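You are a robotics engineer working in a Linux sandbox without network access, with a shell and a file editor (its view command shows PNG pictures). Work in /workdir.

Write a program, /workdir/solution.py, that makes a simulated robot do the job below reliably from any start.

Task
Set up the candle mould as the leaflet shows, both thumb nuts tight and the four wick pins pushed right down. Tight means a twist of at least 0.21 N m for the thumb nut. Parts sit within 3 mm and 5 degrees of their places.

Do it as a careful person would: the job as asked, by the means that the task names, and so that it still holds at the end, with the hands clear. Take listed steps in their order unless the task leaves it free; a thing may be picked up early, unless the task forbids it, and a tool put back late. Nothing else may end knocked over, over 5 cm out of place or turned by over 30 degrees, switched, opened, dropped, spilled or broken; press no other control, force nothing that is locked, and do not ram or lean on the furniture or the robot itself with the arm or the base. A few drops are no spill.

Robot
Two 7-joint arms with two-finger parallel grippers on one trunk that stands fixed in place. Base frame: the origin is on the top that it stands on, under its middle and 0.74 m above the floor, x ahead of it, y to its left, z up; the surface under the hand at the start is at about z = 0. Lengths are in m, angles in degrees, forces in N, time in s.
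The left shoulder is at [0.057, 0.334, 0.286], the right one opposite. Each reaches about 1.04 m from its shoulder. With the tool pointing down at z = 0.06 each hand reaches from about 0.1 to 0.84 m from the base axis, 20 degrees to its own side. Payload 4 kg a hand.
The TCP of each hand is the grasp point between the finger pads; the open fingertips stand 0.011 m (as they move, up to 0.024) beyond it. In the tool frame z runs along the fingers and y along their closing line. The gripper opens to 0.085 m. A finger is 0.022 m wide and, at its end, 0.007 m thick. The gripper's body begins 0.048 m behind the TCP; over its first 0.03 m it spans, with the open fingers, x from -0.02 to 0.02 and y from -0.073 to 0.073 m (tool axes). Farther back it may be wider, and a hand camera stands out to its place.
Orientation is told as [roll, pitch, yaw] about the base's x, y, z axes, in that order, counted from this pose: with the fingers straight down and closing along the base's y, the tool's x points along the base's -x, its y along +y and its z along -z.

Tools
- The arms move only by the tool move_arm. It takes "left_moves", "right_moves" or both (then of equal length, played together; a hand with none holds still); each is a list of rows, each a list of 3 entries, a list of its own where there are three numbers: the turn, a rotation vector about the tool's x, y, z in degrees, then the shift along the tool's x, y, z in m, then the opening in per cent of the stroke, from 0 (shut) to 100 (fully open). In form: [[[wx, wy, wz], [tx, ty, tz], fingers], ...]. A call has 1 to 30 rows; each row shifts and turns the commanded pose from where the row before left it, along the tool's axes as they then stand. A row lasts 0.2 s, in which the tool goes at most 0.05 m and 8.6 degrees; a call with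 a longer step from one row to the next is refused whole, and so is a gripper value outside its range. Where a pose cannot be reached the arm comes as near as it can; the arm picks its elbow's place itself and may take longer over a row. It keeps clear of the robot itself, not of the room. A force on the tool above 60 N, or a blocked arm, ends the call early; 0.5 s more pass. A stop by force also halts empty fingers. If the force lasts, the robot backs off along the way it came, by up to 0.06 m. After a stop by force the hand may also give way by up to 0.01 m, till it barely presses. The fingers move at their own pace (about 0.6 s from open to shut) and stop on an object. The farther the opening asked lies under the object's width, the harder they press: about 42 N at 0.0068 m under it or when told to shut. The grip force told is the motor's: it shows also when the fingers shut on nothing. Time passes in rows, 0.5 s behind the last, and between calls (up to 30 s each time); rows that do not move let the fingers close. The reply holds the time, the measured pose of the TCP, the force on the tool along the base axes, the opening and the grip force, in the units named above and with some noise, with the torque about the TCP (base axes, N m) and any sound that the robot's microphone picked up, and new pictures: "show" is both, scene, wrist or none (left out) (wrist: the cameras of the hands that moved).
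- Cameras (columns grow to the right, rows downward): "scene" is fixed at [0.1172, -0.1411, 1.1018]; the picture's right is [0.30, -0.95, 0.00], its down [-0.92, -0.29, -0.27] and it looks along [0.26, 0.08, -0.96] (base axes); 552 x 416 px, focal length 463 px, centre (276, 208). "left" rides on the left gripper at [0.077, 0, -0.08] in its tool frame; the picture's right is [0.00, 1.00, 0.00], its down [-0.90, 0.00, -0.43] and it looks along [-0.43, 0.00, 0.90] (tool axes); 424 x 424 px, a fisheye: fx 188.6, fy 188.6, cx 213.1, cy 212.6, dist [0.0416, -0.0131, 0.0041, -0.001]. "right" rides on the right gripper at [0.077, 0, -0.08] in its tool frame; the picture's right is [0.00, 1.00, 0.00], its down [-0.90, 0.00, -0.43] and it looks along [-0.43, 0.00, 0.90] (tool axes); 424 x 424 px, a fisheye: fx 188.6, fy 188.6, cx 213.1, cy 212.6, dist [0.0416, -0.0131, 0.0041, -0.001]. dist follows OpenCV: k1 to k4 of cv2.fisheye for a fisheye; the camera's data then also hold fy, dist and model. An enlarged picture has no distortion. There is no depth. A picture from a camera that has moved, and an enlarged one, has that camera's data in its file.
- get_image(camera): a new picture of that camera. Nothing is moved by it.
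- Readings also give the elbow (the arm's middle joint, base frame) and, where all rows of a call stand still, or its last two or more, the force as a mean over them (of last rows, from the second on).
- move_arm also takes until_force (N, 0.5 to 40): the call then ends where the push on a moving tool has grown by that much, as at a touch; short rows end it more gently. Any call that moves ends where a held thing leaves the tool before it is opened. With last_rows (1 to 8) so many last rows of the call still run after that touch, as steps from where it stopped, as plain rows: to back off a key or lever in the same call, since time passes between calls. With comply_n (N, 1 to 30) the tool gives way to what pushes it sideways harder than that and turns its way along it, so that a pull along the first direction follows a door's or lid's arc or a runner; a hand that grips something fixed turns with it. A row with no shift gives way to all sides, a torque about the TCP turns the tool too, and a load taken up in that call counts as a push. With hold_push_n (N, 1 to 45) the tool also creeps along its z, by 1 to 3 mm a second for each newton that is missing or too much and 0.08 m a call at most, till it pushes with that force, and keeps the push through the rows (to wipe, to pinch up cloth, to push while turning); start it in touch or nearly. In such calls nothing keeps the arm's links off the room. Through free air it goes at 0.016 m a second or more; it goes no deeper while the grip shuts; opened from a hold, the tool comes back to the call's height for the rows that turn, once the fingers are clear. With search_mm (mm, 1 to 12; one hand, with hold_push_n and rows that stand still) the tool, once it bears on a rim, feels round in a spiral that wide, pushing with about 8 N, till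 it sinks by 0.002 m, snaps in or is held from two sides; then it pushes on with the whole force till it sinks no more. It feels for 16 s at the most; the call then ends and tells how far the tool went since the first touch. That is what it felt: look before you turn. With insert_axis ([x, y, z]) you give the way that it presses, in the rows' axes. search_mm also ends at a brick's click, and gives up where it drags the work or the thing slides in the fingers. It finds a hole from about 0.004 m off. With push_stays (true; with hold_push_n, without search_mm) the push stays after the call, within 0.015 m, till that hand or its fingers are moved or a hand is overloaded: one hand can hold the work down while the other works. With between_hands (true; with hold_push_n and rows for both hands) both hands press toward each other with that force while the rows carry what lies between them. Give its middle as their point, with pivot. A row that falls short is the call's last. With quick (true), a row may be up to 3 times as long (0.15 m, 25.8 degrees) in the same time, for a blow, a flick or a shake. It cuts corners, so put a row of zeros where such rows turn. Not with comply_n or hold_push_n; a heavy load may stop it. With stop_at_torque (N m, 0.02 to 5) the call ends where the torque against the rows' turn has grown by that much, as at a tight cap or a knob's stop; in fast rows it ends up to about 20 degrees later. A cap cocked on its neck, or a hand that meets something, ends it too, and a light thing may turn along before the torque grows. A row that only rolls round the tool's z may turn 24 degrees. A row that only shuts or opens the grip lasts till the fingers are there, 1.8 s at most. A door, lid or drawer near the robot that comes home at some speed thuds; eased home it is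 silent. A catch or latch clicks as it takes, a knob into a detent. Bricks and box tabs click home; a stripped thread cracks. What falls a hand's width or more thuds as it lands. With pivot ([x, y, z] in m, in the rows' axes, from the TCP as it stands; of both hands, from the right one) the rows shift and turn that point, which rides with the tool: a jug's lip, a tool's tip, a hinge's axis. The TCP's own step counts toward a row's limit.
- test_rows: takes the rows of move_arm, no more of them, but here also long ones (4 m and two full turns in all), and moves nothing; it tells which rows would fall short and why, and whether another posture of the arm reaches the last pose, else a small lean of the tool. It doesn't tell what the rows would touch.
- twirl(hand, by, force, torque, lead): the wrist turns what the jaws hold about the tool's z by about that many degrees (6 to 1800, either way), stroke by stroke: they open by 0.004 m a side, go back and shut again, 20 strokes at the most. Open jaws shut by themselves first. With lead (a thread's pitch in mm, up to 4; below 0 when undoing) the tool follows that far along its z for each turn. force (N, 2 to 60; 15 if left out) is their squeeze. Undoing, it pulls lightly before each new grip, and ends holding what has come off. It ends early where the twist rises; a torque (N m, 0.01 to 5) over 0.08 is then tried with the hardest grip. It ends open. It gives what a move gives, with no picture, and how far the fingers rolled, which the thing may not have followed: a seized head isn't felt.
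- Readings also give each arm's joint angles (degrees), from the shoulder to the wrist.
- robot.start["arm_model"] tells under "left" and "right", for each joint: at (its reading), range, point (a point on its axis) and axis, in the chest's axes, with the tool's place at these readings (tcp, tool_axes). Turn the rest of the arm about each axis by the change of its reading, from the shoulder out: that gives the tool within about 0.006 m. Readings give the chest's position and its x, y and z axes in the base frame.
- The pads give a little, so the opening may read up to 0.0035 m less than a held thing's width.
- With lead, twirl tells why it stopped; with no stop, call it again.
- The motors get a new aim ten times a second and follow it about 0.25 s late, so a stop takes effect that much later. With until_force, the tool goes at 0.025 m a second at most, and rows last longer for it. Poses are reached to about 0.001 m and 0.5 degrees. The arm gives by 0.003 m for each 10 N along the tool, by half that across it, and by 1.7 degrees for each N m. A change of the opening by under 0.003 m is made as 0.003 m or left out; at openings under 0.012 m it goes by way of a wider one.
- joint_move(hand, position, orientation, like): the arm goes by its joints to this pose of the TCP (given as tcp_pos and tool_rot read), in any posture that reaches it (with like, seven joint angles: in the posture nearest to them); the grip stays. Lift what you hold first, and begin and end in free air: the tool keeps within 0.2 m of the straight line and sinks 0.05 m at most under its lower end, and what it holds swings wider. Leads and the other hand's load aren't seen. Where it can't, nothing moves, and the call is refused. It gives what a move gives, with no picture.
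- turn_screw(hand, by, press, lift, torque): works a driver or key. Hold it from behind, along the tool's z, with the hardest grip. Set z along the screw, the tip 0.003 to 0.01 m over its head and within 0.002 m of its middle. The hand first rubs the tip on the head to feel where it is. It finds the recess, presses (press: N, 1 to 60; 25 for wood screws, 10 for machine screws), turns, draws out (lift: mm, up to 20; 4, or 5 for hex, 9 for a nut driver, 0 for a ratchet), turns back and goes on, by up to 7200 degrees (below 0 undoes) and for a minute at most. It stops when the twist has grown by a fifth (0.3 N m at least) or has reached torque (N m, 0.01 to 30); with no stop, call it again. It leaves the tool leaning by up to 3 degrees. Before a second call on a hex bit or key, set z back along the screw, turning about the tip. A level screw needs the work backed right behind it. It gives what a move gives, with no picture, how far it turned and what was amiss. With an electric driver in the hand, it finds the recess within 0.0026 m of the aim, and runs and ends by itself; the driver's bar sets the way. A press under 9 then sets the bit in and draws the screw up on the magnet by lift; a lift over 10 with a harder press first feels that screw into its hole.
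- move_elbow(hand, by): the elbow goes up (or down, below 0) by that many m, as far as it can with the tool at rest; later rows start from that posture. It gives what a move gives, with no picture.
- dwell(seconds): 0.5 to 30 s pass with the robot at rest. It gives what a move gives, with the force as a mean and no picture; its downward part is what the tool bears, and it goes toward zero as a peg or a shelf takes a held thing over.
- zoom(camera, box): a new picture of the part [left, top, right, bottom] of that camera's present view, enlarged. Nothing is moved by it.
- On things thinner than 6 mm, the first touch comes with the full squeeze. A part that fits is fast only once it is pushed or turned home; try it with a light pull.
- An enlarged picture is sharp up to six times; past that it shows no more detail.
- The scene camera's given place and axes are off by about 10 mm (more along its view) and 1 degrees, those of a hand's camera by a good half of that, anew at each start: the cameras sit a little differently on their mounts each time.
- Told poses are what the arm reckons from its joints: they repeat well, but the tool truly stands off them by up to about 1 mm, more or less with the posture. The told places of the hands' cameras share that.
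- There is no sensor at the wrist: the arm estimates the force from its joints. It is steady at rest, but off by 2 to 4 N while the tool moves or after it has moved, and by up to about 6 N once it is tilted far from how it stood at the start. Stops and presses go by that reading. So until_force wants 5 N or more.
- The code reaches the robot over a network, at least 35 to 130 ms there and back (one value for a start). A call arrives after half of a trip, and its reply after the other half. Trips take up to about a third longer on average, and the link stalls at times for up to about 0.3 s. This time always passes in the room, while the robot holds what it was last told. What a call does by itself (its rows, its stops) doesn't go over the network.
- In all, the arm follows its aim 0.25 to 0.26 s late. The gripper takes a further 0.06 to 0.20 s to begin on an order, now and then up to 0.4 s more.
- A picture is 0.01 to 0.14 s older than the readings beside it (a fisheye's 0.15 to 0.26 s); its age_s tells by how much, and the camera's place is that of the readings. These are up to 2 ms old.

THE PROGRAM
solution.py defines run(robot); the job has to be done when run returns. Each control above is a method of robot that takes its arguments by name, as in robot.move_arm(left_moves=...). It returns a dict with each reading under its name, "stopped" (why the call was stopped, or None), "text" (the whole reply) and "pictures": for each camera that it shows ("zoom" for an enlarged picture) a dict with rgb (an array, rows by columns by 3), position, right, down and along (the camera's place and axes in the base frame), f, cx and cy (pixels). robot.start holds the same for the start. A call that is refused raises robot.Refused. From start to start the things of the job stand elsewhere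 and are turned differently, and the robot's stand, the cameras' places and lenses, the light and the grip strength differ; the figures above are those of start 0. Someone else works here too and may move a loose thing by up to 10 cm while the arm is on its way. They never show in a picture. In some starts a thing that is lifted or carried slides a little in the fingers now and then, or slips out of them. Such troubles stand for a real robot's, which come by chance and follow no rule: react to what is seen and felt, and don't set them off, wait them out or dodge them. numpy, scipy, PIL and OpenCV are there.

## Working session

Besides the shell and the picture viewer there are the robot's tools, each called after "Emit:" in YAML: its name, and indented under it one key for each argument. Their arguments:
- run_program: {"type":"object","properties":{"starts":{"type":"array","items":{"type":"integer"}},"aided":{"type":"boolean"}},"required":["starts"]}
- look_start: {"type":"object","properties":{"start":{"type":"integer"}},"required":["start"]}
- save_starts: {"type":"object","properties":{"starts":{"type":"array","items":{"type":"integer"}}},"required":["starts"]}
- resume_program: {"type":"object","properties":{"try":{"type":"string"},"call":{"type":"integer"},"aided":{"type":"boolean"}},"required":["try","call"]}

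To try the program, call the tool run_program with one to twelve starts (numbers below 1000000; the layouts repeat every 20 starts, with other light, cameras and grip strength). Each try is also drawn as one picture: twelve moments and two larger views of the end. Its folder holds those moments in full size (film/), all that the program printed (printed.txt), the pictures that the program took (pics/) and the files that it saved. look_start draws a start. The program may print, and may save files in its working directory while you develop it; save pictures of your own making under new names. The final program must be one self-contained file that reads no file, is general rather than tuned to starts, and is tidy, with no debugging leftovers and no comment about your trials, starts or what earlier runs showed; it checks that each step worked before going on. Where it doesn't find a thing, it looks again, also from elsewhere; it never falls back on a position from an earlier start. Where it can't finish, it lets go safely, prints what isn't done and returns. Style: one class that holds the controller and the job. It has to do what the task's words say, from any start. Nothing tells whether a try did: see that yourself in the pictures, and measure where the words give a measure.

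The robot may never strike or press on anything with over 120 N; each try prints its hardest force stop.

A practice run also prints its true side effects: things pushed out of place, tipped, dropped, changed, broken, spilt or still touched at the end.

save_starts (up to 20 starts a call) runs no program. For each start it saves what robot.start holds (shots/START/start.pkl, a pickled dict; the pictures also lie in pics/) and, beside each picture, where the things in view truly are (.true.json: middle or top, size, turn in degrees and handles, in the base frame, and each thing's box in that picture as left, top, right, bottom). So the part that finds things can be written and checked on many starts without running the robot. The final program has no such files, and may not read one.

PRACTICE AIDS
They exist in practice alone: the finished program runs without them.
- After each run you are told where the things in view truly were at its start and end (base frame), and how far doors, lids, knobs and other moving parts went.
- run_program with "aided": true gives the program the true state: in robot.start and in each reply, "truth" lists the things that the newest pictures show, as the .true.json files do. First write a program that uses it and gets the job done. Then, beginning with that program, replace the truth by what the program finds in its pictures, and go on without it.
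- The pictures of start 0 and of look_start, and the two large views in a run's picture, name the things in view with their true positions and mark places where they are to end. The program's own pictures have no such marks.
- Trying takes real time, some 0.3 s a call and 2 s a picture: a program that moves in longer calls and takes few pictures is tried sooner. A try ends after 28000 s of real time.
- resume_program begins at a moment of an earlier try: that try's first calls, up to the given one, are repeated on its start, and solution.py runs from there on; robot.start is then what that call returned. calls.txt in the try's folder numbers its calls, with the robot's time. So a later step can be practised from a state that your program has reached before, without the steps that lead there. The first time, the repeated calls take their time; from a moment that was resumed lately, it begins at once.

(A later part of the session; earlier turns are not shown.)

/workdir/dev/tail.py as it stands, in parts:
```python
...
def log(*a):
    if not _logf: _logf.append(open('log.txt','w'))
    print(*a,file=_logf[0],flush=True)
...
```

Emit:
run_program:
  starts: [120,121,122,123,124,125,126,127,128,129,130,131]
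  aided: true

```text
start 120: the program ran to its end; ended at 1659 s after 691 calls; force stops 0; side effects: none; picture: runs/017_start120/film.png
truly, at the start (base frame, m): mould base middle [0.385, -0.04, 0.083], turned -89.0 degrees; silicone plug middle [0.203, 0.024, 0.013], turned 124.0 degrees; mould tube middle [0.264, 0.1, 0.045], turned 3.0 degrees; wick pin middle [0.441, -0.292, 0.084], turned -90.0 degrees; silicone plug middle [0.2, 0.194, 0.013], turned 34.0 degrees; mould tube middle [0.398, 0.214, 0.045], turned 1.0 degrees; wick pin middle [0.441, -0.331, 0.084], turned -90.0 degrees; silicone plug middle [0.232, 0.36, 0.013], turned 62.0 degrees; mould tube middle [0.573, 0.207, 0.045], turned 45.0 degrees; wick pin middle [0.441, -0.37, 0.084], turned -90.0 degrees; silicone plug middle [0.385, 0.374, 0.013], turned -58.0 degrees; mould tube middle [0.302, 0.265, 0.045], turned -175.0 degrees; wick pin middle [0.441, -0.409, 0.084], turned -90.0 degrees; pouring plate middle [0.19, -0.206, 0.007], turned -89.0 degrees; pin guide bar middle [0.475, -0.05, 0.017], turned -90.0 degrees; spacer middle [0.338, -0.232, 0.01], turned 49.0 degrees
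truly, at the end (base frame, m): mould base middle [0.384, -0.04, 0.083], turned -89.0 degrees; silicone plug middle [0.385, -0.07, 0.025], turned -165.0 degrees; mould tube middle [0.387, -0.13, 0.071], turned -6.0 degrees; wick pin middle [0.387, -0.131, 0.097], turned -87.0 degrees; silicone plug middle [0.384, -0.011, 0.025], turned -25.0 degrees; mould tube middle [0.386, -0.07, 0.071], turned -76.0 degrees; wick pin middle [0.386, -0.071, 0.097], turned -88.0 degrees; silicone plug middle [0.383, 0.049, 0.025], turned 4.0 degrees; mould tube middle [0.383, 0.049, 0.071], turned 36.0 degrees; wick pin middle [0.385, -0.011, 0.097], turned -88.0 degrees; silicone plug middle [0.387, -0.131, 0.025], turned -66.0 degrees; mould tube middle [0.384, -0.011, 0.071], turned 176.0 degrees; wick pin middle [0.383, 0.05, 0.097], turned 22.0 degrees; pouring plate middle [0.385, -0.04, 0.118], turned -89.0 degrees; pin guide bar middle [0.385, -0.04, 0.149], turned -89.0 degrees; spacer middle [0.388, -0.178, 0.134], turned 61.0 degrees
built 18

start 121: the program ran to its end; ended at 1699 s after 695 calls; force stops 0; side effects: none; picture: runs/017_start121/film.png
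truly, at the start (base frame, m): mould base middle [0.387, -0.062, 0.083], turned -88.0 degrees; silicone plug middle [0.383, 0.383, 0.013], turned 94.0 degrees; mould tube middle [0.273, 0.217, 0.045], turned -89.0 degrees; wick pin middle [0.441, -0.292, 0.084], turned -90.0 degrees; silicone plug middle [0.394, 0.318, 0.013], turned -171.0 degrees; mould tube middle [0.387, 0.207, 0.045], turned -31.0 degrees; wick pin middle [0.441, -0.331, 0.084], turned -90.0 degrees; silicone plug middle [0.312, 0.312, 0.013], turned -167.0 degrees; mould tube middle [0.484, 0.234, 0.045], turned 26.0 degrees; wick pin middle [0.442, -0.37, 0.084], turned -90.0 degrees; silicone plug middle [0.052, 0.115, 0.013], turned 81.0 degrees; mould tube middle [0.267, 0.135, 0.045], turned 60.0 degrees; wick pin middle [0.442, -0.409, 0.084], turned -90.0 degrees; pouring plate middle [0.207, -0.092, 0.014], turned -56.0 degrees; pin guide bar middle [0.475, -0.05, 0.017], turned -90.0 degrees; spacer middle [0.387, -0.348, 0.01], turned -136.0 degrees
truly, at the end (base frame, m): mould base middle [0.387, -0.062, 0.083], turned -88.0 degrees; silicone plug middle [0.385, -0.032, 0.025], turned 85.0 degrees; mould tube middle [0.383, 0.028, 0.071], turned -86.0 degrees; wick pin middle [0.392, -0.152, 0.097], turned -88.0 degrees; silicone plug middle [0.391, -0.152, 0.025], turned 172.0 degrees; mould tube middle [0.388, -0.092, 0.071], turned -28.0 degrees; wick pin middle [0.389, -0.092, 0.097], turned -67.0 degrees; silicone plug middle [0.388, -0.093, 0.025], turned -175.0 degrees; mould tube middle [0.391, -0.152, 0.071], turned -32.0 degrees; silicone plug middle [0.383, 0.027, 0.025], turned 32.0 degrees; mould tube middle [0.386, -0.032, 0.071], turned 83.0 degrees; wick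 pin middle [0.383, 0.028, 0.097], turned -18.0 degrees; pouring plate middle [0.387, -0.062, 0.118], turned -87.0 degrees; pin guide bar middle [0.388, -0.061, 0.149], turned -87.0 degrees; spacer middle [0.393, -0.2, 0.134], turned -104.0 degrees; thumb nut middle [0.393, -0.2, 0.168], turned 120.0 degrees
built 18

start 122: the program ran to its end; ended at 160 s after 95 calls; force stops 0; side effects: none; picture: runs/017_start122/film.png
truly, at the start (base frame, m): mould base middle [0.394, 0.028, 0.083], turned -93.0 degrees; silicone plug middle [0.208, 0.25, 0.013], turned -5.0 degrees; mould tube middle [0.378, 0.291, 0.045], turned -35.0 degrees; wick pin middle [0.441, -0.192, 0.084], turned -90.0 degrees; silicone plug middle [0.206, 0.4, 0.013], turned 92.0 degrees; mould tube middle [0.15, 0.164, 0.045], turned 38.0 degrees; wick pin middle [0.441, -0.231, 0.084], turned -90.0 degrees; silicone plug middle [0.578, 0.294, 0.013], turned -173.0 degrees; mould tube middle [0.461, 0.402, 0.045], turned 28.0 degrees; wick pin middle [0.441, -0.27, 0.084], turned -90.0 degrees; silicone plug middle [0.308, 0.414, 0.013], turned 165.0 degrees; mould tube middle [0.484, 0.277, 0.045], turned -124.0 degrees; wick pin middle [0.441, -0.309, 0.084], turned -90.0 degrees; pouring plate middle [0.097, -0.072, 0.007], turned 88.0 degrees; pin guide bar middle [0.475, 0.05, 0.017], turned -90.0 degrees; spacer middle [0.217, -0.058, 0.01], turned 18.0 degrees
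truly, at the end (base frame, m): mould base middle [0.394, 0.028, 0.083], turned -93.0 degrees; silicone plug middle [0.208, 0.25, 0.013], turned -5.0 degrees; mould tube middle [0.378, 0.291, 0.045], turned -35.0 degrees; wick pin middle [0.441, -0.192, 0.084], turned -90.0 degrees; silicone plug middle [0.206, 0.4, 0.013], turned 92.0 degrees; mould tube middle [0.15, 0.164, 0.045], turned 38.0 degrees; wick pin middle [0.441, -0.231, 0.084], turned -90.0 degrees; silicone plug middle [0.578, 0.294, 0.013], turned -173.0 degrees; mould tube middle [0.461, 0.402, 0.045], turned 28.0 degrees; wick pin middle [0.441, -0.27, 0.084], turned -90.0 degrees; silicone plug middle [0.308, 0.414, 0.013], turned 165.0 degrees; mould tube middle [0.484, 0.277, 0.045], turned -124.0 degrees; wick pin middle [0.441, -0.309, 0.084], turned -90.0 degrees; pouring plate middle [0.097, -0.072, 0.007], turned 88.0 degrees; pin guide bar middle [0.475, 0.05, 0.017], turned -90.0 degrees; spacer middle [0.217, -0.058, 0.01], turned 18.0 degrees
602, in run
    try: s.work()
         ~~~~~~^^
  File "solution.py", line 1499, in work
    self.build()
    ~~~~~~~~~~^^
  File "solution.py", line 1490, in build
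    self.survey()
    ~~~~~~~~~~~^^
  File "solution.py", line 1611, in _survey
    if _truth['sv']>4: raise RuntimeError('too many surveys')
                       ^^^^^^^^^^^^^^^^^^^^^^^^^^^^^^^^^^^^^^
RuntimeError: too many surveys

built 0

start 123: the program ran to its end; ended at 2214 s after 948 calls; force stops 0; side effects: mould pin1 is still touched; picture: runs/017_start123/film.png
truly, at the start (base frame, m): mould base middle [0.395, -0.078, 0.083], turned -88.0 degrees; silicone plug middle [0.35, 0.121, 0.013], turned -84.0 degrees; mould tube middle [0.127, 0.144, 0.045], turned -22.0 degrees; wick pin middle [0.441, -0.292, 0.084], turned -90.0 degrees; silicone plug middle [0.149, 0.223, 0.013], turned -12.0 degrees; mould tube middle [0.417, 0.291, 0.045], turned 113.0 degrees; wick pin middle [0.441, -0.331, 0.084], turned -90.0 degrees; silicone plug middle [0.171, 0.028, 0.013], turned -54.0 degrees; mould tube middle [0.506, 0.165, 0.045], turned 149.0 degrees; wick pin middle [0.442, -0.37, 0.084], turned -90.0 degrees; silicone plug middle [0.23, 0.127, 0.013], turned 82.0 degrees; mould tube middle [0.506, 0.316, 0.045], turned -137.0 degrees; wick pin middle [0.442, -0.409, 0.084], turned -90.0 degrees; pouring plate middle [0.275, -0.098, 0.019], turned -88.0 degrees; pin guide bar middle [0.475, -0.05, 0.017], turned -90.0 degrees; spacer middle [0.26, -0.476, 0.01], turned -102.0 degrees
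truly, at the end (base frame, m): mould base middle [0.395, -0.078, 0.083], turned -88.0 degrees; silicone plug middle [0.399, -0.168, 0.025], turned -114.0 degrees; mould tube middle [0.399, -0.168, 0.071], turned -125.0 degrees; wick pin middle [0.441, -0.292, 0.084], turned -90.0 degrees; silicone plug middle [0.392, 0.011, 0.025], turned -80.0 degrees; mould tube middle [0.396, -0.109, 0.071], turned 106.0 degrees; wick pin middle [0.396, -0.169, 0.315], turned -95.0 degrees; silicone plug middle [0.397, -0.109, 0.025], turned 8.0 degrees; mould tube middle [0.395, -0.049, 0.071], turned 121.0 degrees; wick pin middle [0.4, -0.168, 0.097], turned -79.0 degrees; silicone plug middle [0.394, -0.048, 0.025], turned 123.0 degrees; mould tube middle [0.392, 0.011, 0.071], turned -165.0 degrees; wick pin middle [0.442, -0.409, 0.084], turned -90.0 degrees; pouring plate middle [0.396, -0.079, 0.118], turned -88.0 degrees; pin guide bar middle [0.396, -0.078, 0.149], turned -88.0 degrees; spacer middle [0.39, 0.06, 0.134], turned -113.0 degrees
602, in run
    try: s.work()
         ~~~~~~^^
  File "solution.py", line 1499, in work
    self.build()
    ~~~~~~~~~~^^
  File "solution.py", line 1490, in build
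    self.survey()
    ~~~~~~~~~~~^^
  File "solution.py", line 1611, in _survey
    if _truth['sv']>4: raise RuntimeError('too many surveys')
                       ^^^^^^^^^^^^^^^^^^^^^^^^^^^^^^^^^^^^^^
RuntimeError: too many surveys

built 14

start 124: the program ran to its end; ended at 1306 s after 535 calls; force stops 0; side effects: mould plate is still touched; picture: runs/017_start124/film.png
truly, at the start (base frame, m): mould base middle [0.275, 0.022, 0.083], turned 81.0 degrees; silicone plug middle [0.322, 0.308, 0.013], turned -167.0 degrees; mould tube middle [0.325, 0.374, 0.045], turned 111.0 degrees; wick pin middle [0.341, -0.242, 0.084], turned -90.0 degrees; silicone plug middle [0.408, 0.228, 0.013], turned -66.0 degrees; mould tube middle [0.166, 0.358, 0.045], turned 122.0 degrees; wick pin middle [0.341, -0.281, 0.084], turned -90.0 degrees; silicone plug middle [0.101, 0.189, 0.013], turned -91.0 degrees; mould tube middle [0.158, 0.216, 0.045], turned 177.0 degrees; wick pin middle [0.341, -0.32, 0.084], turned -90.0 degrees; silicone plug middle [0.251, 0.263, 0.013], turned -130.0 degrees; mould tube middle [0.239, 0.397, 0.045], turned 12.0 degrees; wick pin middle [0.341, -0.359, 0.084], turned -90.0 degrees; pouring plate middle [0.155, 0.0, 0.019], turned -90.0 degrees; pin guide bar middle [0.375, 0.0, 0.017], turned -90.0 degrees; spacer middle [0.427, -0.319, 0.01], turned 13.0 degrees
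truly, at the end (base frame, m): mould base middle [0.161, 0.039, 0.169], turned 88.0 degrees; silicone plug middle [0.16, -0.052, 0.113], turned -98.0 degrees; mould tube middle [0.159, 0.009, 0.157], turned 109.0 degrees; wick pin middle [0.341, -0.242, 0.084], turned -90.0 degrees; silicone plug middle [0.161, 0.008, 0.111], turned -118.0 degrees; mould tube middle [0.163, 0.13, 0.154], turned -20.0 degrees; wick pin middle [0.341, -0.281, 0.084], turned -90.0 degrees; silicone plug middle [0.165, 0.128, 0.108], turned -142.0 degrees; mould tube middle [0.158, -0.05, 0.159], turned 115.0 degrees; wick pin middle [0.341, -0.32, 0.084], turned -90.0 degrees; silicone plug middle [0.163, 0.068, 0.11], turned -104.0 degrees; mould tube middle [0.161, 0.069, 0.156], turned -9.0 degrees; wick pin middle [0.341, -0.359, 0.084], turned -90.0 degrees; pouring plate middle [0.175, 0.037, 0.254], turned -99.0 degrees; pin guide bar middle [0.373, 0.259, 0.005], turned 1.0 degrees; spacer middle [0.427, -0.319, 0.01], turned 13.0 degrees
602, in run
    try: s.work()
         ~~~~~~^^
  File "solution.py", line 1499, in work
    self.build()
    ~~~~~~~~~~^^
  File "solution.py", line 1490, in build
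    self.survey()
    ~~~~~~~~~~~^^
  File "solution.py", line 1611, in _survey
    if _truth['sv']>4: raise RuntimeError('too many surveys')
                       ^^^^^^^^^^^^^^^^^^^^^^^^^^^^^^^^^^^^^^
RuntimeError: too many surveys

built 8

start 125: the program ran to its end; ended at 2290 s after 887 calls; force stops 0; side effects: mould pin1 is still touched; picture: runs/017_start125/film.png
truly, at the start (base frame, m): mould base middle [0.324, -0.011, 0.083], turned -84.0 degrees; silicone plug middle [0.084, -0.062, 0.013], turned 135.0 degrees; mould tube middle [0.377, 0.215, 0.045], turned -126.0 degrees; wick pin middle [0.391, -0.242, 0.084], turned -90.0 degrees; silicone plug middle [0.154, 0.233, 0.013], turned -163.0 degrees; mould tube middle [0.453, 0.274, 0.045], turned -28.0 degrees; wick pin middle [0.391, -0.281, 0.084], turned -90.0 degrees; silicone plug middle [0.196, 0.343, 0.013], turned -113.0 degrees; mould tube middle [0.404, 0.425, 0.045], turned 53.0 degrees; wick pin middle [0.392, -0.32, 0.084], turned -90.0 degrees; silicone plug middle [0.24, 0.271, 0.013], turned 115.0 degrees; mould tube middle [0.304, 0.355, 0.045], turned -80.0 degrees; wick pin middle [0.392, -0.359, 0.084], turned -90.0 degrees; pouring plate middle [0.205, 0.0, 0.019], turned -90.0 degrees; pin guide bar middle [0.425, 0.0, 0.017], turned -90.0 degrees; spacer middle [0.183, -0.224, 0.01], turned -105.0 degrees
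truly, at the end (base frame, m): mould base middle [0.325, -0.011, 0.083], turned -84.0 degrees; silicone plug middle [0.334, -0.1, 0.025], turned -180.0 degrees; mould tube middle [0.334, -0.1, 0.071], turned -130.0 degrees; wick pin middle [0.329, -0.04, 0.097], turned -84.0 degrees; silicone plug middle [0.328, -0.041, 0.025], turned 134.0 degrees; mould tube middle [0.329, -0.04, 0.071], turned -101.0 degrees; wick pin middle [0.325, -0.044, 0.325], turned -79.0 degrees; mould tube middle [0.317, 0.08, 0.071], turned 49.0 degrees; wick pin middle [0.334, -0.1, 0.097], turned -83.0 degrees; silicone plug middle [0.322, 0.02, 0.025], turned 100.0 degrees; mould tube middle [0.322, 0.02, 0.071], turned -84.0 degrees; wick pin middle [0.392, -0.359, 0.084], turned -90.0 degrees; pouring plate middle [0.325, -0.01, 0.118], turned -84.0 degrees; pin guide bar middle [0.325, -0.01, 0.149], turned -84.0 degrees; spacer middle [0.338, -0.147, 0.134], turned -78.0 degrees; thumb nut middle [0.338, -0.148, 0.168], turned -19.0 degrees
602, in run
    try: s.work()
         ~~~~~~^^
  File "solution.py", line 1499, in work
    self.build()
    ~~~~~~~~~~^^
  File "solution.py", line 1490, in build
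    self.survey()
    ~~~~~~~~~~~^^
  File "solution.py", line 1611, in _survey
    if _truth['sv']>4: raise RuntimeError('too many surveys')
                       ^^^^^^^^^^^^^^^^^^^^^^^^^^^^^^^^^^^^^^
RuntimeError: too many surveys

built 15

start 126: the program ran to its end; ended at 959 s after 349 calls; force stops 0; side effects: none; picture: runs/017_start126/film.png
truly, at the start (base frame, m): mould base middle [0.354, 0.138, 0.083], turned -93.0 degrees; silicone plug middle [0.144, 0.387, 0.013], turned -135.0 degrees; mould tube middle [0.225, 0.407, 0.045], turned 127.0 degrees; wick pin middle [0.441, -0.142, 0.084], turned -90.0 degrees; silicone plug middle [0.274, 0.34, 0.013], turned -93.0 degrees; mould tube middle [0.385, 0.364, 0.045], turned -97.0 degrees; wick pin middle [0.441, -0.181, 0.084], turned -90.0 degrees; silicone plug middle [0.114, 0.229, 0.013], turned -152.0 degrees; mould tube middle [0.373, 0.467, 0.045], turned -70.0 degrees; wick pin middle [0.441, -0.22, 0.084], turned -90.0 degrees; silicone plug middle [0.561, 0.426, 0.013], turned 127.0 degrees; mould tube middle [0.483, 0.336, 0.045], turned 95.0 degrees; wick pin middle [0.441, -0.259, 0.084], turned -90.0 degrees; pouring plate middle [0.255, 0.1, 0.019], turned -90.0 degrees; pin guide bar middle [0.462, 0.104, 0.017], turned -93.0 degrees; spacer middle [0.209, -0.336, 0.01], turned -97.0 degrees
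truly, at the end (base frame, m): mould base middle [0.354, 0.138, 0.083], turned -93.0 degrees; silicone plug middle [0.144, 0.387, 0.013], turned -135.0 degrees; mould tube middle [0.225, 0.407, 0.045], turned 127.0 degrees; wick pin middle [0.441, -0.142, 0.084], turned -90.0 degrees; silicone plug middle [0.355, 0.169, 0.025], turned -86.0 degrees; mould tube middle [0.385, 0.364, 0.045], turned -97.0 degrees; wick pin middle [0.441, -0.181, 0.084], turned -90.0 degrees; silicone plug middle [0.353, 0.109, 0.025], turned -143.0 degrees; mould tube middle [0.373, 0.467, 0.045], turned -70.0 degrees; wick pin middle [0.441, -0.22, 0.084], turned -90.0 degrees; silicone plug middle [0.351, 0.049, 0.025], turned 24.0 degrees; mould tube middle [0.483, 0.336, 0.045], turned 95.0 degrees; wick pin middle [0.441, -0.259, 0.084], turned -90.0 degrees; pouring plate middle [0.255, 0.1, 0.019], turned -90.0 degrees; pin guide bar middle [0.462, 0.104, 0.017], turned -93.0 degrees; spacer middle [0.209, -0.336, 0.01], turned -97.0 degrees
602, in run
    try: s.work()
         ~~~~~~^^
  File "solution.py", line 1499, in work
    self.build()
    ~~~~~~~~~~^^
  File "solution.py", line 1490, in build
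    self.survey()
    ~~~~~~~~~~~^^
  File "solution.py", line 1611, in _survey
    if _truth['sv']>4: raise RuntimeError('too many surveys')
                       ^^^^^^^^^^^^^^^^^^^^^^^^^^^^^^^^^^^^^^
RuntimeError: too many surveys

built 3

start 127: the simulator could not run this start; take another

start 128: the program ran to its end; ended at 990 s after 420 calls; force stops 0; side effects: mould plate is still touched; picture: runs/017_start128/film.png
truly, at the start (base frame, m): mould base middle [0.374, 0.082, 0.083], turned -86.0 degrees; silicone plug middle [0.399, 0.471, 0.013], turned 32.0 degrees; mould tube middle [0.598, 0.363, 0.045], turned -117.0 degrees; wick pin middle [0.441, -0.192, 0.084], turned -90.0 degrees; silicone plug middle [0.183, 0.28, 0.013], turned -15.0 degrees; mould tube middle [0.235, 0.405, 0.045], turned -142.0 degrees; wick pin middle [0.441, -0.231, 0.084], turned -90.0 degrees; silicone plug middle [0.38, 0.304, 0.013], turned -88.0 degrees; mould tube middle [0.464, 0.32, 0.045], turned 12.0 degrees; wick pin middle [0.441, -0.27, 0.084], turned -90.0 degrees; silicone plug middle [0.481, 0.451, 0.013], turned -153.0 degrees; mould tube middle [0.316, 0.399, 0.045], turned 147.0 degrees; wick pin middle [0.441, -0.309, 0.084], turned -90.0 degrees; pouring plate middle [0.22, 0.084, 0.013], turned 78.0 degrees; pin guide bar middle [0.466, 0.052, 0.017], turned -86.0 degrees; spacer middle [0.176, -0.303, 0.01], turned 24.0 degrees
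truly, at the end (base frame, m): mould base middle [0.374, 0.082, 0.083], turned -86.0 degrees; silicone plug middle [0.371, 0.111, 0.025], turned 7.0 degrees; mould tube middle [0.371, 0.111, 0.071], turned -113.0 degrees; wick pin middle [0.441, -0.192, 0.084], turned -90.0 degrees; silicone plug middle [0.367, 0.171, 0.025], turned -60.0 degrees; mould tube middle [0.367, 0.17, 0.071], turned -168.0 degrees; wick pin middle [0.441, -0.231, 0.084], turned -90.0 degrees; silicone plug middle [0.38, -0.008, 0.025], turned -81.0 degrees; mould tube middle [0.376, 0.051, 0.071], turned 7.0 degrees; wick pin middle [0.441, -0.27, 0.084], turned -90.0 degrees; silicone plug middle [0.376, 0.051, 0.025], turned -161.0 degrees; mould tube middle [0.38, -0.009, 0.071], turned 142.0 degrees; wick pin middle [0.441, -0.309, 0.084], turned -90.0 degrees; pouring plate middle [0.22, 0.084, 0.212], turned 78.0 degrees; pin guide bar middle [0.466, 0.052, 0.017], turned -86.0 degrees; spacer middle [0.176, -0.303, 0.01], turned 24.0 degrees
602, in run
    try: s.work()
         ~~~~~~^^
  File "solution.py", line 1499, in work
    self.build()
    ~~~~~~~~~~^^
  File "solution.py", line 1490, in build
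    self.survey()
    ~~~~~~~~~~~^^
  File "solution.py", line 1611, in _survey
    if _truth['sv']>4: raise RuntimeError('too many surveys')
                       ^^^^^^^^^^^^^^^^^^^^^^^^^^^^^^^^^^^^^^
RuntimeError: too many surveys

built 8

start 129: the program did not end by itself; ended at 71 s after 62 calls; force stops 0; side effects: none; picture: runs/017_start129/film.png
truly, at the start (base frame, m): mould base middle [0.365, 0.34, 0.083], turned -89.0 degrees; silicone plug middle [0.17, 0.42, 0.013], turned 154.0 degrees; mould tube middle [0.221, 0.501, 0.045], turned -88.0 degrees; wick pin middle [0.441, 0.108, 0.084], turned -90.0 degrees; silicone plug middle [0.329, 0.578, 0.013], turned -82.0 degrees; mould tube middle [0.386, 0.706, 0.045], turned -81.0 degrees; wick pin middle [0.441, 0.069, 0.084], turned -90.0 degrees; silicone plug middle [0.44, 0.631, 0.013], turned 6.0 degrees; mould tube middle [0.209, 0.64, 0.045], turned -42.0 degrees; wick pin middle [0.441, 0.03, 0.084], turned -90.0 degrees; silicone plug middle [0.414, 0.544, 0.013], turned -74.0 degrees; mould tube middle [0.566, 0.649, 0.045], turned -166.0 degrees; wick pin middle [0.441, -0.009, 0.084], turned -90.0 degrees; pouring plate middle [0.076, 0.569, 0.007], turned 84.0 degrees; pin guide bar middle [0.474, 0.348, 0.017], turned -89.0 degrees; spacer middle [0.292, 0.016, 0.01], turned -124.0 degrees
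truly, at the end (base frame, m): mould base middle [0.365, 0.34, 0.083], turned -89.0 degrees; silicone plug middle [0.17, 0.42, 0.013], turned 154.0 degrees; mould tube middle [0.221, 0.501, 0.045], turned -88.0 degrees; wick pin middle [0.441, 0.108, 0.084], turned -90.0 degrees; silicone plug middle [0.329, 0.578, 0.013], turned -82.0 degrees; mould tube middle [0.386, 0.706, 0.045], turned -81.0 degrees; wick pin middle [0.441, 0.069, 0.084], turned -90.0 degrees; silicone plug middle [0.44, 0.631, 0.013], turned 6.0 degrees; mould tube middle [0.209, 0.64, 0.045], turned -42.0 degrees; wick pin middle [0.441, 0.03, 0.084], turned -90.0 degrees; silicone plug middle [0.414, 0.544, 0.013], turned -74.0 degrees; mould tube middle [0.566, 0.649, 0.045], turned -166.0 degrees; wick pin middle [0.441, -0.009, 0.084], turned -90.0 degrees; pouring plate middle [0.076, 0.569, 0.007], turned 84.0 degrees; pin guide bar middle [0.474, 0.348, 0.017], turned -89.0 degrees; spacer middle [0.292, 0.016, 0.01], turned -124.0 degrees

start 130: the program did not end by itself; ended at 62 s after 62 calls; force stops 0; side effects: none; picture: runs/017_start130/film.png
truly, at the start (base frame, m): mould base middle [0.356, 0.035, 0.083], turned -87.0 degrees; silicone plug middle [0.431, 0.349, 0.013], turned 18.0 degrees; mould tube middle [0.322, 0.267, 0.045], turned 55.0 degrees; wick pin middle [0.441, -0.192, 0.084], turned -90.0 degrees; silicone plug middle [0.184, 0.062, 0.013], turned -87.0 degrees; mould tube middle [0.33, 0.372, 0.045], turned 98.0 degrees; wick pin middle [0.441, -0.231, 0.084], turned -90.0 degrees; silicone plug middle [0.485, 0.42, 0.013], turned 75.0 degrees; mould tube middle [0.565, 0.315, 0.045], turned 92.0 degrees; wick pin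 middle [0.441, -0.27, 0.084], turned -90.0 degrees; silicone plug middle [0.4, 0.275, 0.013], turned 149.0 degrees; mould tube middle [0.171, 0.329, 0.045], turned -99.0 degrees; wick pin middle [0.442, -0.309, 0.084], turned -90.0 degrees; pouring plate middle [0.255, 0.05, 0.019], turned -90.0 degrees; pin guide bar middle [0.475, 0.05, 0.017], turned -90.0 degrees; spacer middle [0.164, -0.088, 0.01], turned 19.0 degrees
truly, at the end (base frame, m): mould base middle [0.356, 0.035, 0.083], turned -87.0 degrees; silicone plug middle [0.431, 0.349, 0.013], turned 18.0 degrees; mould tube middle [0.322, 0.267, 0.045], turned 55.0 degrees; wick pin middle [0.441, -0.192, 0.084], turned -90.0 degrees; silicone plug middle [0.184, 0.062, 0.013], turned -87.0 degrees; mould tube middle [0.33, 0.372, 0.045], turned 98.0 degrees; wick pin middle [0.441, -0.231, 0.084], turned -90.0 degrees; silicone plug middle [0.485, 0.42, 0.013], turned 75.0 degrees; mould tube middle [0.565, 0.315, 0.045], turned 92.0 degrees; wick pin middle [0.441, -0.27, 0.084], turned -90.0 degrees; silicone plug middle [0.4, 0.275, 0.013], turned 149.0 degrees; mould tube middle [0.171, 0.329, 0.045], turned -99.0 degrees; wick pin middle [0.442, -0.309, 0.084], turned -90.0 degrees; pouring plate middle [0.255, 0.05, 0.019], turned -90.0 degrees; pin guide bar middle [0.475, 0.05, 0.017], turned -90.0 degrees; spacer middle [0.164, -0.088, 0.01], turned 19.0 degrees

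start 131: the program ran to its end; ended at 1573 s after 671 calls; force stops 0; side effects: none; picture: runs/017_start131/film.png
truly, at the start (base frame, m): mould base middle [0.366, -0.022, 0.083], turned -89.0 degrees; silicone plug middle [0.268, 0.232, 0.013], turned 139.0 degrees; mould tube middle [0.527, 0.263, 0.045], turned 113.0 degrees; wick pin middle [0.441, -0.292, 0.084], turned -90.0 degrees; silicone plug middle [0.23, 0.152, 0.013], turned 54.0 degrees; mould tube middle [0.211, 0.358, 0.045], turned -56.0 degrees; wick pin middle [0.441, -0.331, 0.084], turned -90.0 degrees; silicone plug middle [0.398, 0.282, 0.013], turned -74.0 degrees; mould tube middle [0.312, 0.326, 0.045], turned -100.0 degrees; wick pin middle [0.441, -0.37, 0.084], turned -90.0 degrees; silicone plug middle [0.133, 0.193, 0.013], turned 69.0 degrees; mould tube middle [0.398, 0.211, 0.045], turned -124.0 degrees; wick pin middle [0.441, -0.409, 0.084], turned -90.0 degrees; pouring plate middle [0.201, -0.051, 0.015], turned 58.0 degrees; pin guide bar middle [0.475, -0.05, 0.017], turned -90.0 degrees; spacer middle [0.399, -0.307, 0.01], turned -78.0 degrees
truly, at the end (base frame, m): mould base middle [0.366, -0.022, 0.083], turned -90.0 degrees; silicone plug middle [0.365, 0.069, 0.025], turned 129.0 degrees; mould tube middle [0.366, 0.009, 0.071], turned 103.0 degrees; wick pin middle [0.366, -0.111, 0.097], turned -93.0 degrees; silicone plug middle [0.366, -0.052, 0.025], turned 46.0 degrees; mould tube middle [0.365, 0.068, 0.071], turned -115.0 degrees; silicone plug middle [0.366, -0.112, 0.025], turned -133.0 degrees; mould tube middle [0.366, -0.052, 0.071], turned -109.0 degrees; silicone plug middle [0.365, 0.008, 0.025], turned 59.0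 degrees; mould tube middle [0.366, -0.112, 0.071], turned 146.0 degrees; wick pin middle [0.365, 0.07, 0.097], turned 21.0 degrees; pouring plate middle [0.366, -0.022, 0.118], turned 90.0 degrees; pin guide bar middle [0.366, -0.021, 0.149], turned -90.0 degrees; spacer middle [0.365, 0.117, 0.134], turned -4.0 degrees; spacer middle [0.367, -0.159, 0.134], turned -102.0 degrees; thumb nut middle [0.365, 0.116, 0.169], turned 65.0 degrees
built 18
```

```bash
cd /workdir; free -m; cat /sys/fs/cgroup/memory.max /sys/fs/cgroup/memory.peak /sys/fs/cgroup/memory.events 2>/dev/null; df -h . | tail -1; for r in 129 130; do tail -2 runs/017_start$r/log.txt | cut -c1-200; cat runs/017_start$r/printed.txt | tail -3; done; ls runs/017_start127 2>/dev/null | head -3; for r in runs/017_start12[0-8] runs/017_start131; do echo == $r; grep -n '!!' $r/log.txt | cut -c1-150 | head -12; done
```

```text
               total        used        free      shared  buff/cache   available
Mem:            3984         261        3821          13          52        3723
Swap:              0           0           0
/dev/vda        252G  9.2G   72G  12% /
      #52 t65 joint r  [  69.4 -593.5  420. ] [   0.    -0.3 -178.6] F[0.6 0.8 0.1] T[ -8  25 -18] w85.1 g0 
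      #54 t69 joint l  [403.1 745.7 419.7] [ 0.3  0.  91.1] F[-0.2 -1.5 -0.5] T[16  9  5] w85.1 g0 
      #52 t54 joint r  [  59.  -595.2  420.2] [ -0.1   0.3 179.9] F[ 0.5 -1.1 -0.7] T[ 14   4 -23] w85.1 g0 
      #54 t60 joint l  [410.7 448.4 420.2] [ 0.2  0.  45.4] F[ 0.2 -0.7 -0.2] T[ 7 32 -5] w85.1 g0 
chart0031.pkl
chart0038.pkl
chart0050.pkl
== runs/017_start120
== runs/017_start121
== runs/017_start122
24:!! install: Trouble no plug can be reached
38:!! install: Trouble no plug can be reached
52:!! install: Trouble no plug can be reached
66:!! install: Trouble no plug can be reached
== runs/017_start123
710:!! install: Trouble the pin does not go right down
799:!! lower: Trouble the pin sticks above its seat
800:!! install: Trouble the pin sticks above its seat
837:!! lower: Trouble the pin sticks above its seat
838:!! install: Trouble the pin sticks above its seat
873:!! lower: Trouble the pin sticks above its seat
874:!! install: Trouble the pin sticks above its seat
== runs/017_start124
354:!! lower: Trouble the plate sticks above its seat
355:!! install: Trouble the plate sticks above its seat
375:!! aim: Trouble the mould is not where it was
376:!! install: Trouble the mould is not where it was
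394:!! aim: Trouble the mould is not where it was
395:!! install: Trouble the mould is not where it was
413:!! aim: Trouble the mould is not where it was
414:!! install: Trouble the mould is not where it was
== runs/017_start125
140:!! fetch: Trouble the plug is not where it was
141:!! install: Trouble the plug is not where it was
658:!! install: Trouble the pin does not go right down
686:!! fetch: Trouble the pin is not where it was
687:!! install: Trouble the pin is not where it was
767:!! lower: Trouble the pin sticks above its seat
768:!! install: Trouble the pin sticks above its seat
== runs/017_start126
63:!! fetch: Trouble joint_move was refused: it found no way there; nothing moved
64:!! install: Trouble joint_move was refused: it found no way there; nothing moved
98:!! install: Trouble the plug has slipped out
231:!! install: Trouble no plug can be reached
268:!! install: Trouble no plug can be reached
== runs/017_start127
== runs/017_start128
71:!! fetch: Trouble the plug is not where it was
72:!! install: Trouble the plug is not where it was
349:!! aim: Trouble there is no free way for the left arm
350:!! install: Trouble there is no free way for the left arm
356:!! aim: Trouble there is no free way for the left arm
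357:!! install: Trouble there is no free way for the left arm
363:!! aim: Trouble there is no free way for the left arm
364:!! install: Trouble there is no free way for the left arm
== runs/017_start131
```

```bash
cd /workdir && for r in runs/017_start12[0-68] runs/017_start131; do echo $r $(grep '=====' $r/log.txt | tail -1 | cut -c1-120) $(stat -c %y $r/start.pkl | cut -c12-19) $(stat -c %y $r/log.txt | cut -c12-19); done; awk '/=========== nut 137.5/{f=1} f' runs/017_start120/log.txt | cut -c1-200 | head -42; awk '/=========== nut 137.5/{f=1} f' runs/017_start123/log.txt | cut -c1-200 | head -42 | tail -22
```

```text
runs/017_start120 install 352s =========== pin 90 done at call 689, t 1648, real 5060 14:59:25 16:23:55
runs/017_start121 install 301s =========== pin 90 done at call 693, t 1682, real 4995 14:59:43 16:23:17
runs/017_start122 14:59:41 15:14:17
runs/017_start123 install 698s =========== nut 137.5 done at call 669, t 1482, real 4498 14:59:22 16:50:43
runs/017_start124 install 159s =========== tube 90 done at call 339, t 826, real 2057 14:59:44 16:28:02
runs/017_start125 install 330s =========== pin -90 done at call 642, t 1616, real 4172 14:59:40 16:37:41
runs/017_start126 install 268s =========== plug 30 done at call 302, t 831, real 2029 14:59:22 15:37:25
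runs/017_start128 install 157s =========== tube 90 done at call 394, t 925, real 2373 14:59:22 15:41:06
runs/017_start131 install 382s =========== pin 90 done at call 669, t 1562, real 5024 14:59:06 16:23:02
  install 447s =========== nut 137.5 done at call 551, t 1319, real 3692
  plan 3s right cost 1.4 pick 0.0 put 0.0 w14 tilt 0 pin at [ 443.  -293.1    6. ]
      #552 t1325 move_ r  [  55.2 -595.4  419.6] [  0.1  -0.1 178.9] F[2.8 0.7 1.6] T[-17  48  11] w25.6 g0 
      #553 t1331 joint l  [ 65.2 594.5 420.2] [ -0.1   0.  179.3] F[ 2.8  0.5 -2.1] T[-34  41  12] w44.4 g0 
      #555 t1338 joint r  [ 442.6 -293.3  224.9] [  -0.1   -0.1 -109.9] F[ 1.5 -0.4  0.7] T[10  9 12] w25.6 g0 
    fit locate pin #557 [0.5 2.2 0.1][0.5 1.  0. ] m0.88 n117
      #558 t1343 move_ r  [ 443.6 -290.2  224.9] [  -0.1    0.  -110. ] F[0.6 0.  0.7] T[ 0  3 15] w25.6 g0 
      #559 t1346 move_ r until=9 [ 444.  -290.6  199.5] [  -0.1    0.  -110. ] F[-0.2  0.5  1.2] T[-4 -2 32] w25.6 g0 
    fit locate pin #560 [0.3 0.3 0.1][ 0.3  1.1 -0. ] m0.92 n121
      #561 t1350 move_ r until=9 [ 443.9 -290.9  168.4] [   0.3    0.1 -110. ] F[1.3 0.9 1.5] T[-21  21  12] w25.6 g0 
      #562 t1352 move_ r  [ 443.7 -290.8  168.5] [   0.1    0.1 -110. ] F[0.6 1.  2. ] T[-11  29  19] w14.0 g39 
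      #563 t1354 move_ r  [ 443.7 -291.   188.8] [   0.     0.1 -110. ] F[-0.3  1.5 -0.3] T[-2 40 -3] w14.0 g39 
      #564 t1357 move_ r  [ 443.1 -290.3  362.4] [   0.4    0.1 -110. ] F[ 0.2  1.3 -0.5] T[-16   4  10] w14.0 g38 
  fetch 54s None
      #565 t1360 joint r  [ 386.8 -132.   362.4] [   0.2    0.1 -109. ] F[1.8 0.1 0.4] T[ 4 22  9] w14.0 g38 
    fit look_in_hand pin #567 [-0.1 -0.1  1.2][ 0.3 -0.   0. ] m0.60 n96
    fit look_in_hand pin #567 [-2.2 -0.3  3.4][0.  6.4 0. ] m0.56 n102
    fit locate_base base #568 [ 2.5 -0.5 -0.2][ 0.  -0.   0.2] m0.59 n604
      #570 t1370 move_ r until=9 [ 387.8 -130.2  323.4] [  -0.1    0.  -108.6] F[0.8 0.6 1.7] T[-14  10  28] w14.0 g39 
    fit look_in_hand pin #571 [ 0.1 -0.1  1.3][ 0.1 -0.   0. ] m0.52 n81
    fit look_in_hand pin #571 [-0.5 -0.1  1.9][-0.   1.5  0. ] m0.54 n92
      #572 t1374 move_ r until=9 [ 387.9 -129.3  318.2] [  -0.1    0.  -108.6] F[0.7 0.4 1.6] T[ 3 -6 25] w14.0 g39 
      #573 t1376 move_ r until=9 [ 387.8 -129.9  318.2] [   0.     0.  -108.6] F[0.8 1.  1.3] T[-6 12 35] w14.0 g38 
  line_up 21s pin [ -0.1  -0.1 138.7]
      #574 t1378 move_ r until=7 [ 387.9 -130.   309.9] [   0.     0.1 -108.6] F[0.6 1.1 0.9] T[-11  -1  27] w14.0 g39 
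    fit look_in_hand pin #575 [-0.2 -0.1  1. ][0.5 0.  0. ] m0.71 n113
  engage 42s pin nudge [-0.  0.  0.][0. 0. 0.] at [ -1.3   0.4 129.4]
      #576 t1387 move_ r until=7 [ 387.7 -129.7  189.8] [   0.3    0.1 -108.6] F[0.2 0.1 1.2] T[ 0  2 21] w14.0 g39 
      #577 t1389 move_ r until=7 [ 387.8 -129.3  182. ] [   0.5   -0.2 -108.6] F[-0.9  0.4  1. ] T[-15  -5  33] w14.0 g39 stopped in row 4 (right hand): TOUCH
    fit look_in_hand pin #578 [ 0.6  0.1 -0.1][-0.1  0.  -0. ] m0.36 n58
    fit look_in_hand pin #578 [0.1 0.1 0.4][-0.1  0.9 -0. ] m0.36 n66
  lower 93s pin[ 0.3 -0.2  1.5][-0.  -0.2  0.1]
      #579 t1392 move_ r  [ 387.9 -130.1  181.9] [   0.5   -0.2 -108.6] F[-0.2  0.7 -0.1] T[-16  -7  28] w24.4 g0 
      #580 t1394 move_ r  [ 388.  -130.6  216.2] [   0.3    0.2 -108.6] F[ 0.4  2.  -0.1] T[-23   0   4] w24.4 g0 
      #581 t1396 move_ r  [ 388.  -130.4  215.7] [   0.3    0.2 -108.6] F[ 0.2  2.2 -0.1] T[-27  -4   4] w0.0 g28 
      #582 t1400 move_ r until=15 [ 387.9 -129.9  197.2] [  -0.2    0.  -108.6] F[ 0.4 -0.1  3.1] T[14  9 29] w0.0 g29 stopped in row 14 (right hand): TOUCH
      #583 t1404 move_ r hold_=45 [ 388.7 -129.4  196.7] [   0.2    0.3 -108.7] F[-7.2 -6.1 45.1] T[-4 38 25] w0.0 g29 
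      #584 t1405 move_ r  [ 388.7 -129.6  197.1] [   0.     0.2 -108.7] F[0.6 2.  4.4] T[ -3 -15   8] w0.0 g29 
      #585 t1407 move_ r  [ 388.  -129.5  226.5] [   0.     0.1 -108.7] F[0.7 0.4 0.1] T[3 5 5] w0.0 g27 
    fit inspect pin #586 [-0.8 -0.2  1.4][ 0.1  0.  -0. ] m0.86 n61
  install 353s =========== pin -90 done at call 586, t 1407, real 4044
  plan 1s right cost 0.4 pick 0.0 put 0.0 w14 tilt 0 pin at [ 441.4 -330.9    6. ]
      #691 t1536 move_ r until=9 [ 399.3 -166.1  318.8] [  0.5   0.  -97.8] F[ 1.2 -0.1  1.6] T[-19  20   2] w14.1 g24 
  line_up 17s pin [ -0.3   0.  139.1]
      #692 t1539 move_ r until=7 [ 399.6 -165.9  309.8] [  0.5   0.  -97.8] F[ 1.2 -0.3  1.1] T[ 8 14  4] w14.1 g25 
    fit look_in_hand pin #693 [-0.4  0.2  0.2][-0.2 -0.  -0. ] m0.74 n113
  engage 23s pin nudge [0. 0. 0.][-0.  0.  0.] at [  0.5  -0.3 129.8]
      #694 t1547 move_ r until=7 [ 400.2 -166.8  189.6] [  0.   -0.1 -97.8] F[ 0.8 -0.6  0.7] T[ 4 -2 19] w14.1 g25 
      #695 t1549 move_ r until=7 [ 400.4 -166.3  181.8] [  0.    0.  -97.8] F[1.5 0.  2. ] T[ 3  7 14] w14.1 g25 stopped in row 4 (right hand): TOUCH
    fit look_in_hand pin #696 [ 0.2 -0.3 -0.6][-0.3  0.   0. ] m0.25 n39
    fit look_in_hand pin #696 [-0.5 -0.4  0.1][0.  2.1 0. ] m0.24 n42
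  lower 39s pin[ 0.5 -0.   1.9][-0.3 -0.   0.1]
      #697 t1552 move_ r  [ 400.2 -166.4  181.8] [  0.   -0.1 -97.8] F[ 1.3 -0.2  1.6] T[ 6  7 14] w24.7 g0 
      #698 t1554 move_ r  [ 398.3 -166.5  215.9] [  0.1   0.  -97.8] F[0.3 1.8 0. ] T[-30   4 -23] w24.7 g0 
      #699 t1556 move_ r  [ 398.5 -166.5  215.5] [  0.   -0.1 -98.3] F[0.5 1.3 0.3] T[-25   0 -15] w0.0 g20 
      #700 t1560 move_ r until=15 [ 398.6 -166.   197.9] [ -0.1   0.2 -97.9] F[-0.9  1.9  3. ] T[-33  -5   3] w0.0 g20 stopped in row 14 (right hand): TOUCH
      #701 t1563 move_ r hold_=45 [ 398.7 -165.5  197.3] [  0.3   0.2 -98. ] F[-11.   -2.7  44.7] T[-54  24  -3] w0.0 g15 
      #702 t1567 move_ r hold_=45 [ 398.9 -165.3  197.3] [  0.3   0.3 -98. ] F[-11.   -2.6  44.7] T[-50  24  -1] w0.0 g15 
      #703 t1570 move_ r hold_=45 [ 398.9 -165.3  197.3] [  0.3   0.3 -98. ] F[-10.9  -2.5  44.7] T[-52  21   0] w0.0 g15 
!! install: Trouble the pin does not go right down
      #704 t1572 move_ r  [ 398.4 -165.7  197.7] [  0.    0.2 -97.9] F[-0.4  1.2  3.6] T[-33   6  -3] w0.0 g15 
      #705 t1573 move_ r  [ 398.7 -165.7  226.8] [  0.2   0.4 -97.9] F[ 1.1  0.4 -0.4] T[ -2   8 -24] w0.0 g21 
      #706 t1575 move_ l  [ 70.  594.9 419.5] [ -0.1   0.2 177.9] F[1.3 1.6 0.5] T[ -1  19 -42] w85.1 g0 
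      #707 t1582 joint r  [  48.5 -594.6  420.3] [ -0.1   0.2 178. ] F[1.2 0.8 0.3] T[ -5  12 -18] w0.0 g20 
```

```bash
cd /workdir && cat > dev/stats.py <<'E'
import re,sys,glob,collections,numpy as np
M=collections.defaultdict(list); E=collections.defaultdict(list); L=collections.defaultdict(list); big=[]
num=r'-?\d+\.?\d*'
for f in sorted(sum((glob.glob(p+'/log.txt') for p in sys.argv[1:]),[])):
    n=0; last=None
    for l in open(f):
        m=re.match(r'\s+fit (\w+) (\w+) #(\d+) \[(.*?)\]\[(.*?)\] m(\S+) n(\d+)',l)
        if m:
            v=np.array((m[4]+' '+m[5]).split(),float)
            if (m[1],m[3])!=last: M[m[1],m[2]].append([float(m[6]),int(m[7]),*v])
            last=(m[1],m[3])
            if m[1]=='look_in_hand' and float(m[6])>.6 and (abs(v[:3]).max()>2.5 or abs(v[4])>3): big.append((f[8:17],m[2],m[3],v.tolist()))
        if 'line_up' in l and '!!' not in l: n+=1
        m=re.match(r'\s+engage \S+ (\w+)',l)
        if m: E[m[1]].append(n); n=0
        m=re.match(r'\s+lower \S+ (\w+)\[(.*?)\]',l)
        if m: L[m[1]].append(float(m[2].split()[2]))
np.set_printoptions(precision=2,suppress=True,linewidth=200)
for k,v in sorted(M.items()):
    v=np.array(v); print(k,len(v),'m',np.percentile(v[:,0],[0,10,50]),'n',np.percentile(v[:,1],[0,50]),'mean',v[:,2:].mean(0).round(1),'sd',v[:,2:].std(0).round(1))
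for k in E: print(k,dict(collections.Counter(E[k])),'height',np.percentile(L[k],[0,10,50,90,100]) if L[k] else '')
for b in big[:25]: print(b)
E
python dev/stats.py 'runs/017_start*'
```

```text
('inspect', 'bar') 5 m [0.84 0.84 0.88] n [75. 96.] mean [ 0.2  0.4  0.   0.   0.  -0. ] sd [0.1 0.4 0.  0.  0.  0. ]
('inspect', 'nut') 10 m [0.31 0.35 0.96] n [ 44. 139.] mean [ 0.4 -0.4  3.9 -0.3 -0.2  0. ] sd [0.7 0.6 2.9 0.2 0.1 0. ]
('inspect', 'pin') 13 m [0.76 0.78 0.82] n [47. 58.] mean [-0.5 -0.2  1.3  0.1  0.   0. ] sd [0.4 0.3 0.2 0.1 0.1 0. ]
('inspect', 'plate') 5 m [0.75 0.78 0.87] n [113. 206.] mean [ 0.2  0.1 -0.4  0.   0.   0. ] sd [0.4 0.1 0.2 0.  0.  0.1]
('inspect', 'plug') 31 m [0.74 0.8  0.85] n [219. 256.] mean [-0.7 -0.1  0.   0.   0.   0. ] sd [0.5 0.4 0.3 0.  0.1 0. ]
('inspect', 'spacer') 10 m [0.89 0.91 0.94] n [106.  117.5] mean [-0.1 -0.1  0.1  0.   0.   0. ] sd [0.4 0.3 0.2 0.  0.1 0. ]
('inspect', 'tube') 28 m [0.92 0.97 0.99] n [203. 216.] mean [-0.6 -0.1 -0.6  0.   0.1  0. ] sd [0.6 0.5 0.3 0.1 0.1 0. ]
('locate', 'bar') 16 m [0.86 0.87 0.92] n [302. 492.] mean [ 0.2 -0.1 -0.3 -0.3 -0.1  0. ] sd [1.3 0.9 0.4 1.  0.2 0.2]
('locate', 'nut') 24 m [0.83 0.85 0.88] n [102. 126.] mean [ 0.3 -0.2 -0.3  0.   0.   0. ] sd [0.9 1.1 0.2 0.  0.  0. ]
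('locate', 'pin') 35 m [0.09 0.83 0.88] n [ 11. 117.] mean [0.7 0.2 0.1 0.6 1.1 0. ] sd [2.8 2.4 0.1 0.4 0.3 0. ]
('locate', 'plate') 14 m [0.87 0.89 0.93] n [ 865.  1226.5] mean [ 0.  -0.  -0.1  0.1  0.2  0. ] sd [1.3 1.  1.  0.4 0.3 0.1]
('locate', 'plug') 74 m [0.04 0.7  0.79] n [ 15. 266.] mean [-0.1  0.  -0.2  0.  -0.   0. ] sd [1.5 1.4 0.2 0.1 0.  0. ]
('locate', 'spacer') 20 m [0.77 0.85 0.91] n [ 95. 130.] mean [ 0.  -0.  -0.1  0.   0.   0. ] sd [0.8 0.8 0.1 0.  0.  0. ]
('locate', 'tube') 56 m [0.69 0.91 0.94] n [173.  239.5] mean [ 0.1  0.1 -0.3 -0.   0.   0. ] sd [1.  0.8 0.2 0.  0.  0. ]
('locate_base', 'base') 171 m [0.04 0.54 0.69] n [ 20. 550.] mean [ 0.1 -0.1 -0.   0.   0.   0. ] sd [1.2 1.  0.1 0.  0.  0.3]
('look_in_hand', 'bar') 31 m [0.7  0.73 0.82] n [120. 147.] mean [-0.   0.   0.   0.  -0.1  0. ] sd [1.3 0.1 0.8 0.  0.7 0.1]
('look_in_hand', 'nut') 70 m [0.86 0.88 0.93] n [111. 128.] mean [-0.1  0.   0.1 -0.  -0.6  0. ] sd [0.5 0.4 0.5 0.1 0.8 0. ]
('look_in_hand', 'pin') 90 m [0.09 0.13 0.51] n [13. 80.] mean [-0.2 -0.1 -0.4  0.1  0.  -0. ] sd [1.  0.3 1.4 0.3 0.  0. ]
('look_in_hand', 'plate') 39 m [0.68 0.73 0.8 ] n [224. 270.] mean [ 0.   0.   0.1 -0.  -0.2 -0. ] sd [0.4 0.1 0.6 0.1 1.6 0.1]
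('look_in_hand', 'plug') 127 m [0.26 0.52 0.75] n [ 77. 227.] mean [ 0.   0.  -0.1  0.  -0.2  0. ] sd [0.7 0.4 1.  0.2 1.1 0. ]
('look_in_hand', 'spacer') 44 m [0.17 0.18 0.84] n [ 23.  122.5] mean [-0.5 -0.1 -0.2  0.   0.5  0. ] sd [1.  0.4 1.2 0.1 1.2 0. ]
('look_in_hand', 'tube') 116 m [0.45 0.62 0.74] n [101.  151.5] mean [-0.4 -0.1  0.1 -0.   0.6  0. ] sd [1.8 0.3 1.2 0.2 1.2 0. ]
plug {1: 31} height [-0.8 -0.6 -0.2  0.   0.5]
tube {1: 27, 3: 1} height [-2.2  -1.86 -1.05  0.13  2.7 ]
plate {1: 5, 6: 1} height [-0.8  -0.68  0.3   0.72  1.  ]
spacer {1: 9, 3: 1} height [-2.2  -0.76  0.05  0.11  0.2 ]
bar {1: 4, 5: 1} height [-0.6  -0.2   0.6   0.72  0.8 ]
nut {4: 1, 3: 1, 1: 5, 5: 2, 2: 1} height [5.9  5.9  6.3  7.02 7.2 ]
pin {1: 16, 2: 3} height [ 0.9   1.04  1.6   2.06 10.4 ]
('_start120', 'tube', '226', [-3.2, -0.2, 2.0, -0.2, 2.0, 0.0])
('_start120', 'tube', '259', [-2.8, -0.1, 1.9, 0.2, 1.9, -0.0])
('_start120', 'tube', '265', [2.9, -0.3, -1.9, -0.2, -1.5, 0.0])
('_start120', 'tube', '283', [-3.3, -0.8, 2.7, 0.2, 2.0, -0.0])
('_start120', 'tube', '290', [3.1, -0.2, -2.1, -0.2, -1.9, 0.0])
('_start121', 'tube', '294', [-2.9, 0.3, 1.1, -0.1, 1.9, -0.0])
('_start121', 'tube', '301', [2.8, 0.1, -1.4, 0.2, -1.8, -0.0])
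('_start121', 'tube', '332', [2.6, -0.2, -1.2, 0.1, -1.8, 0.0])
('_start121', 'spacer', '432', [-3.0, -0.1, 4.3, 0.1, 4.2, -0.0])
('_start121', 'bar', '472', [3.1, 0.2, -1.4, -0.0, 0.3, 0.2])
('_start121', 'bar', '484', [2.7, 0.0, -0.8, 0.0, 0.1, 0.1])
('_start123', 'tube', '236', [3.9, -0.3, -3.0, -0.5, 2.4, -0.0])
('_start123', 'tube', '245', [-5.4, -0.9, 2.3, 0.5, 2.3, -0.1])
('_start123', 'tube', '310', [-3.0, -0.2, 1.6, -0.5, 2.1, 0.0])
('_start123', 'tube', '340', [-3.0, -0.2, 0.9, -0.1, 2.1, 0.0])
('_start123', 'nut', '630', [0.2, -0.1, -0.6, -0.2, -5.9, 0.0])
('_start123', 'pin', '841', [-4.5, -0.1, -6.3, 0.0, 3.6, -0.0])
('_start124', 'tube', '231', [-2.8, -0.3, 1.7, 0.0, 1.8, 0.0])
('_start124', 'tube', '258', [-2.9, -0.1, 1.9, -0.2, 2.2, 0.0])
('_start124', 'tube', '269', [3.0, -0.3, -2.0, 0.5, -1.8, 0.0])
('_start124', 'tube', '271', [-2.8, 0.0, 1.8, -0.2, 2.4, 0.0])
('_start124', 'tube', '322', [-2.7, -0.1, 1.4, 0.1, 1.5, -0.0])
('_start124', 'plate', '372', [0.5, 0.1, 0.0, -0.0, -8.8, 0.2])
('_start124', 'plate', '428', [-0.4, -0.0, 2.5, 0.1, 4.2, -0.2])
('_start125', 'tube', '293', [-2.6, -0.3, 2.7, -0.3, 1.9, 0.0])
```

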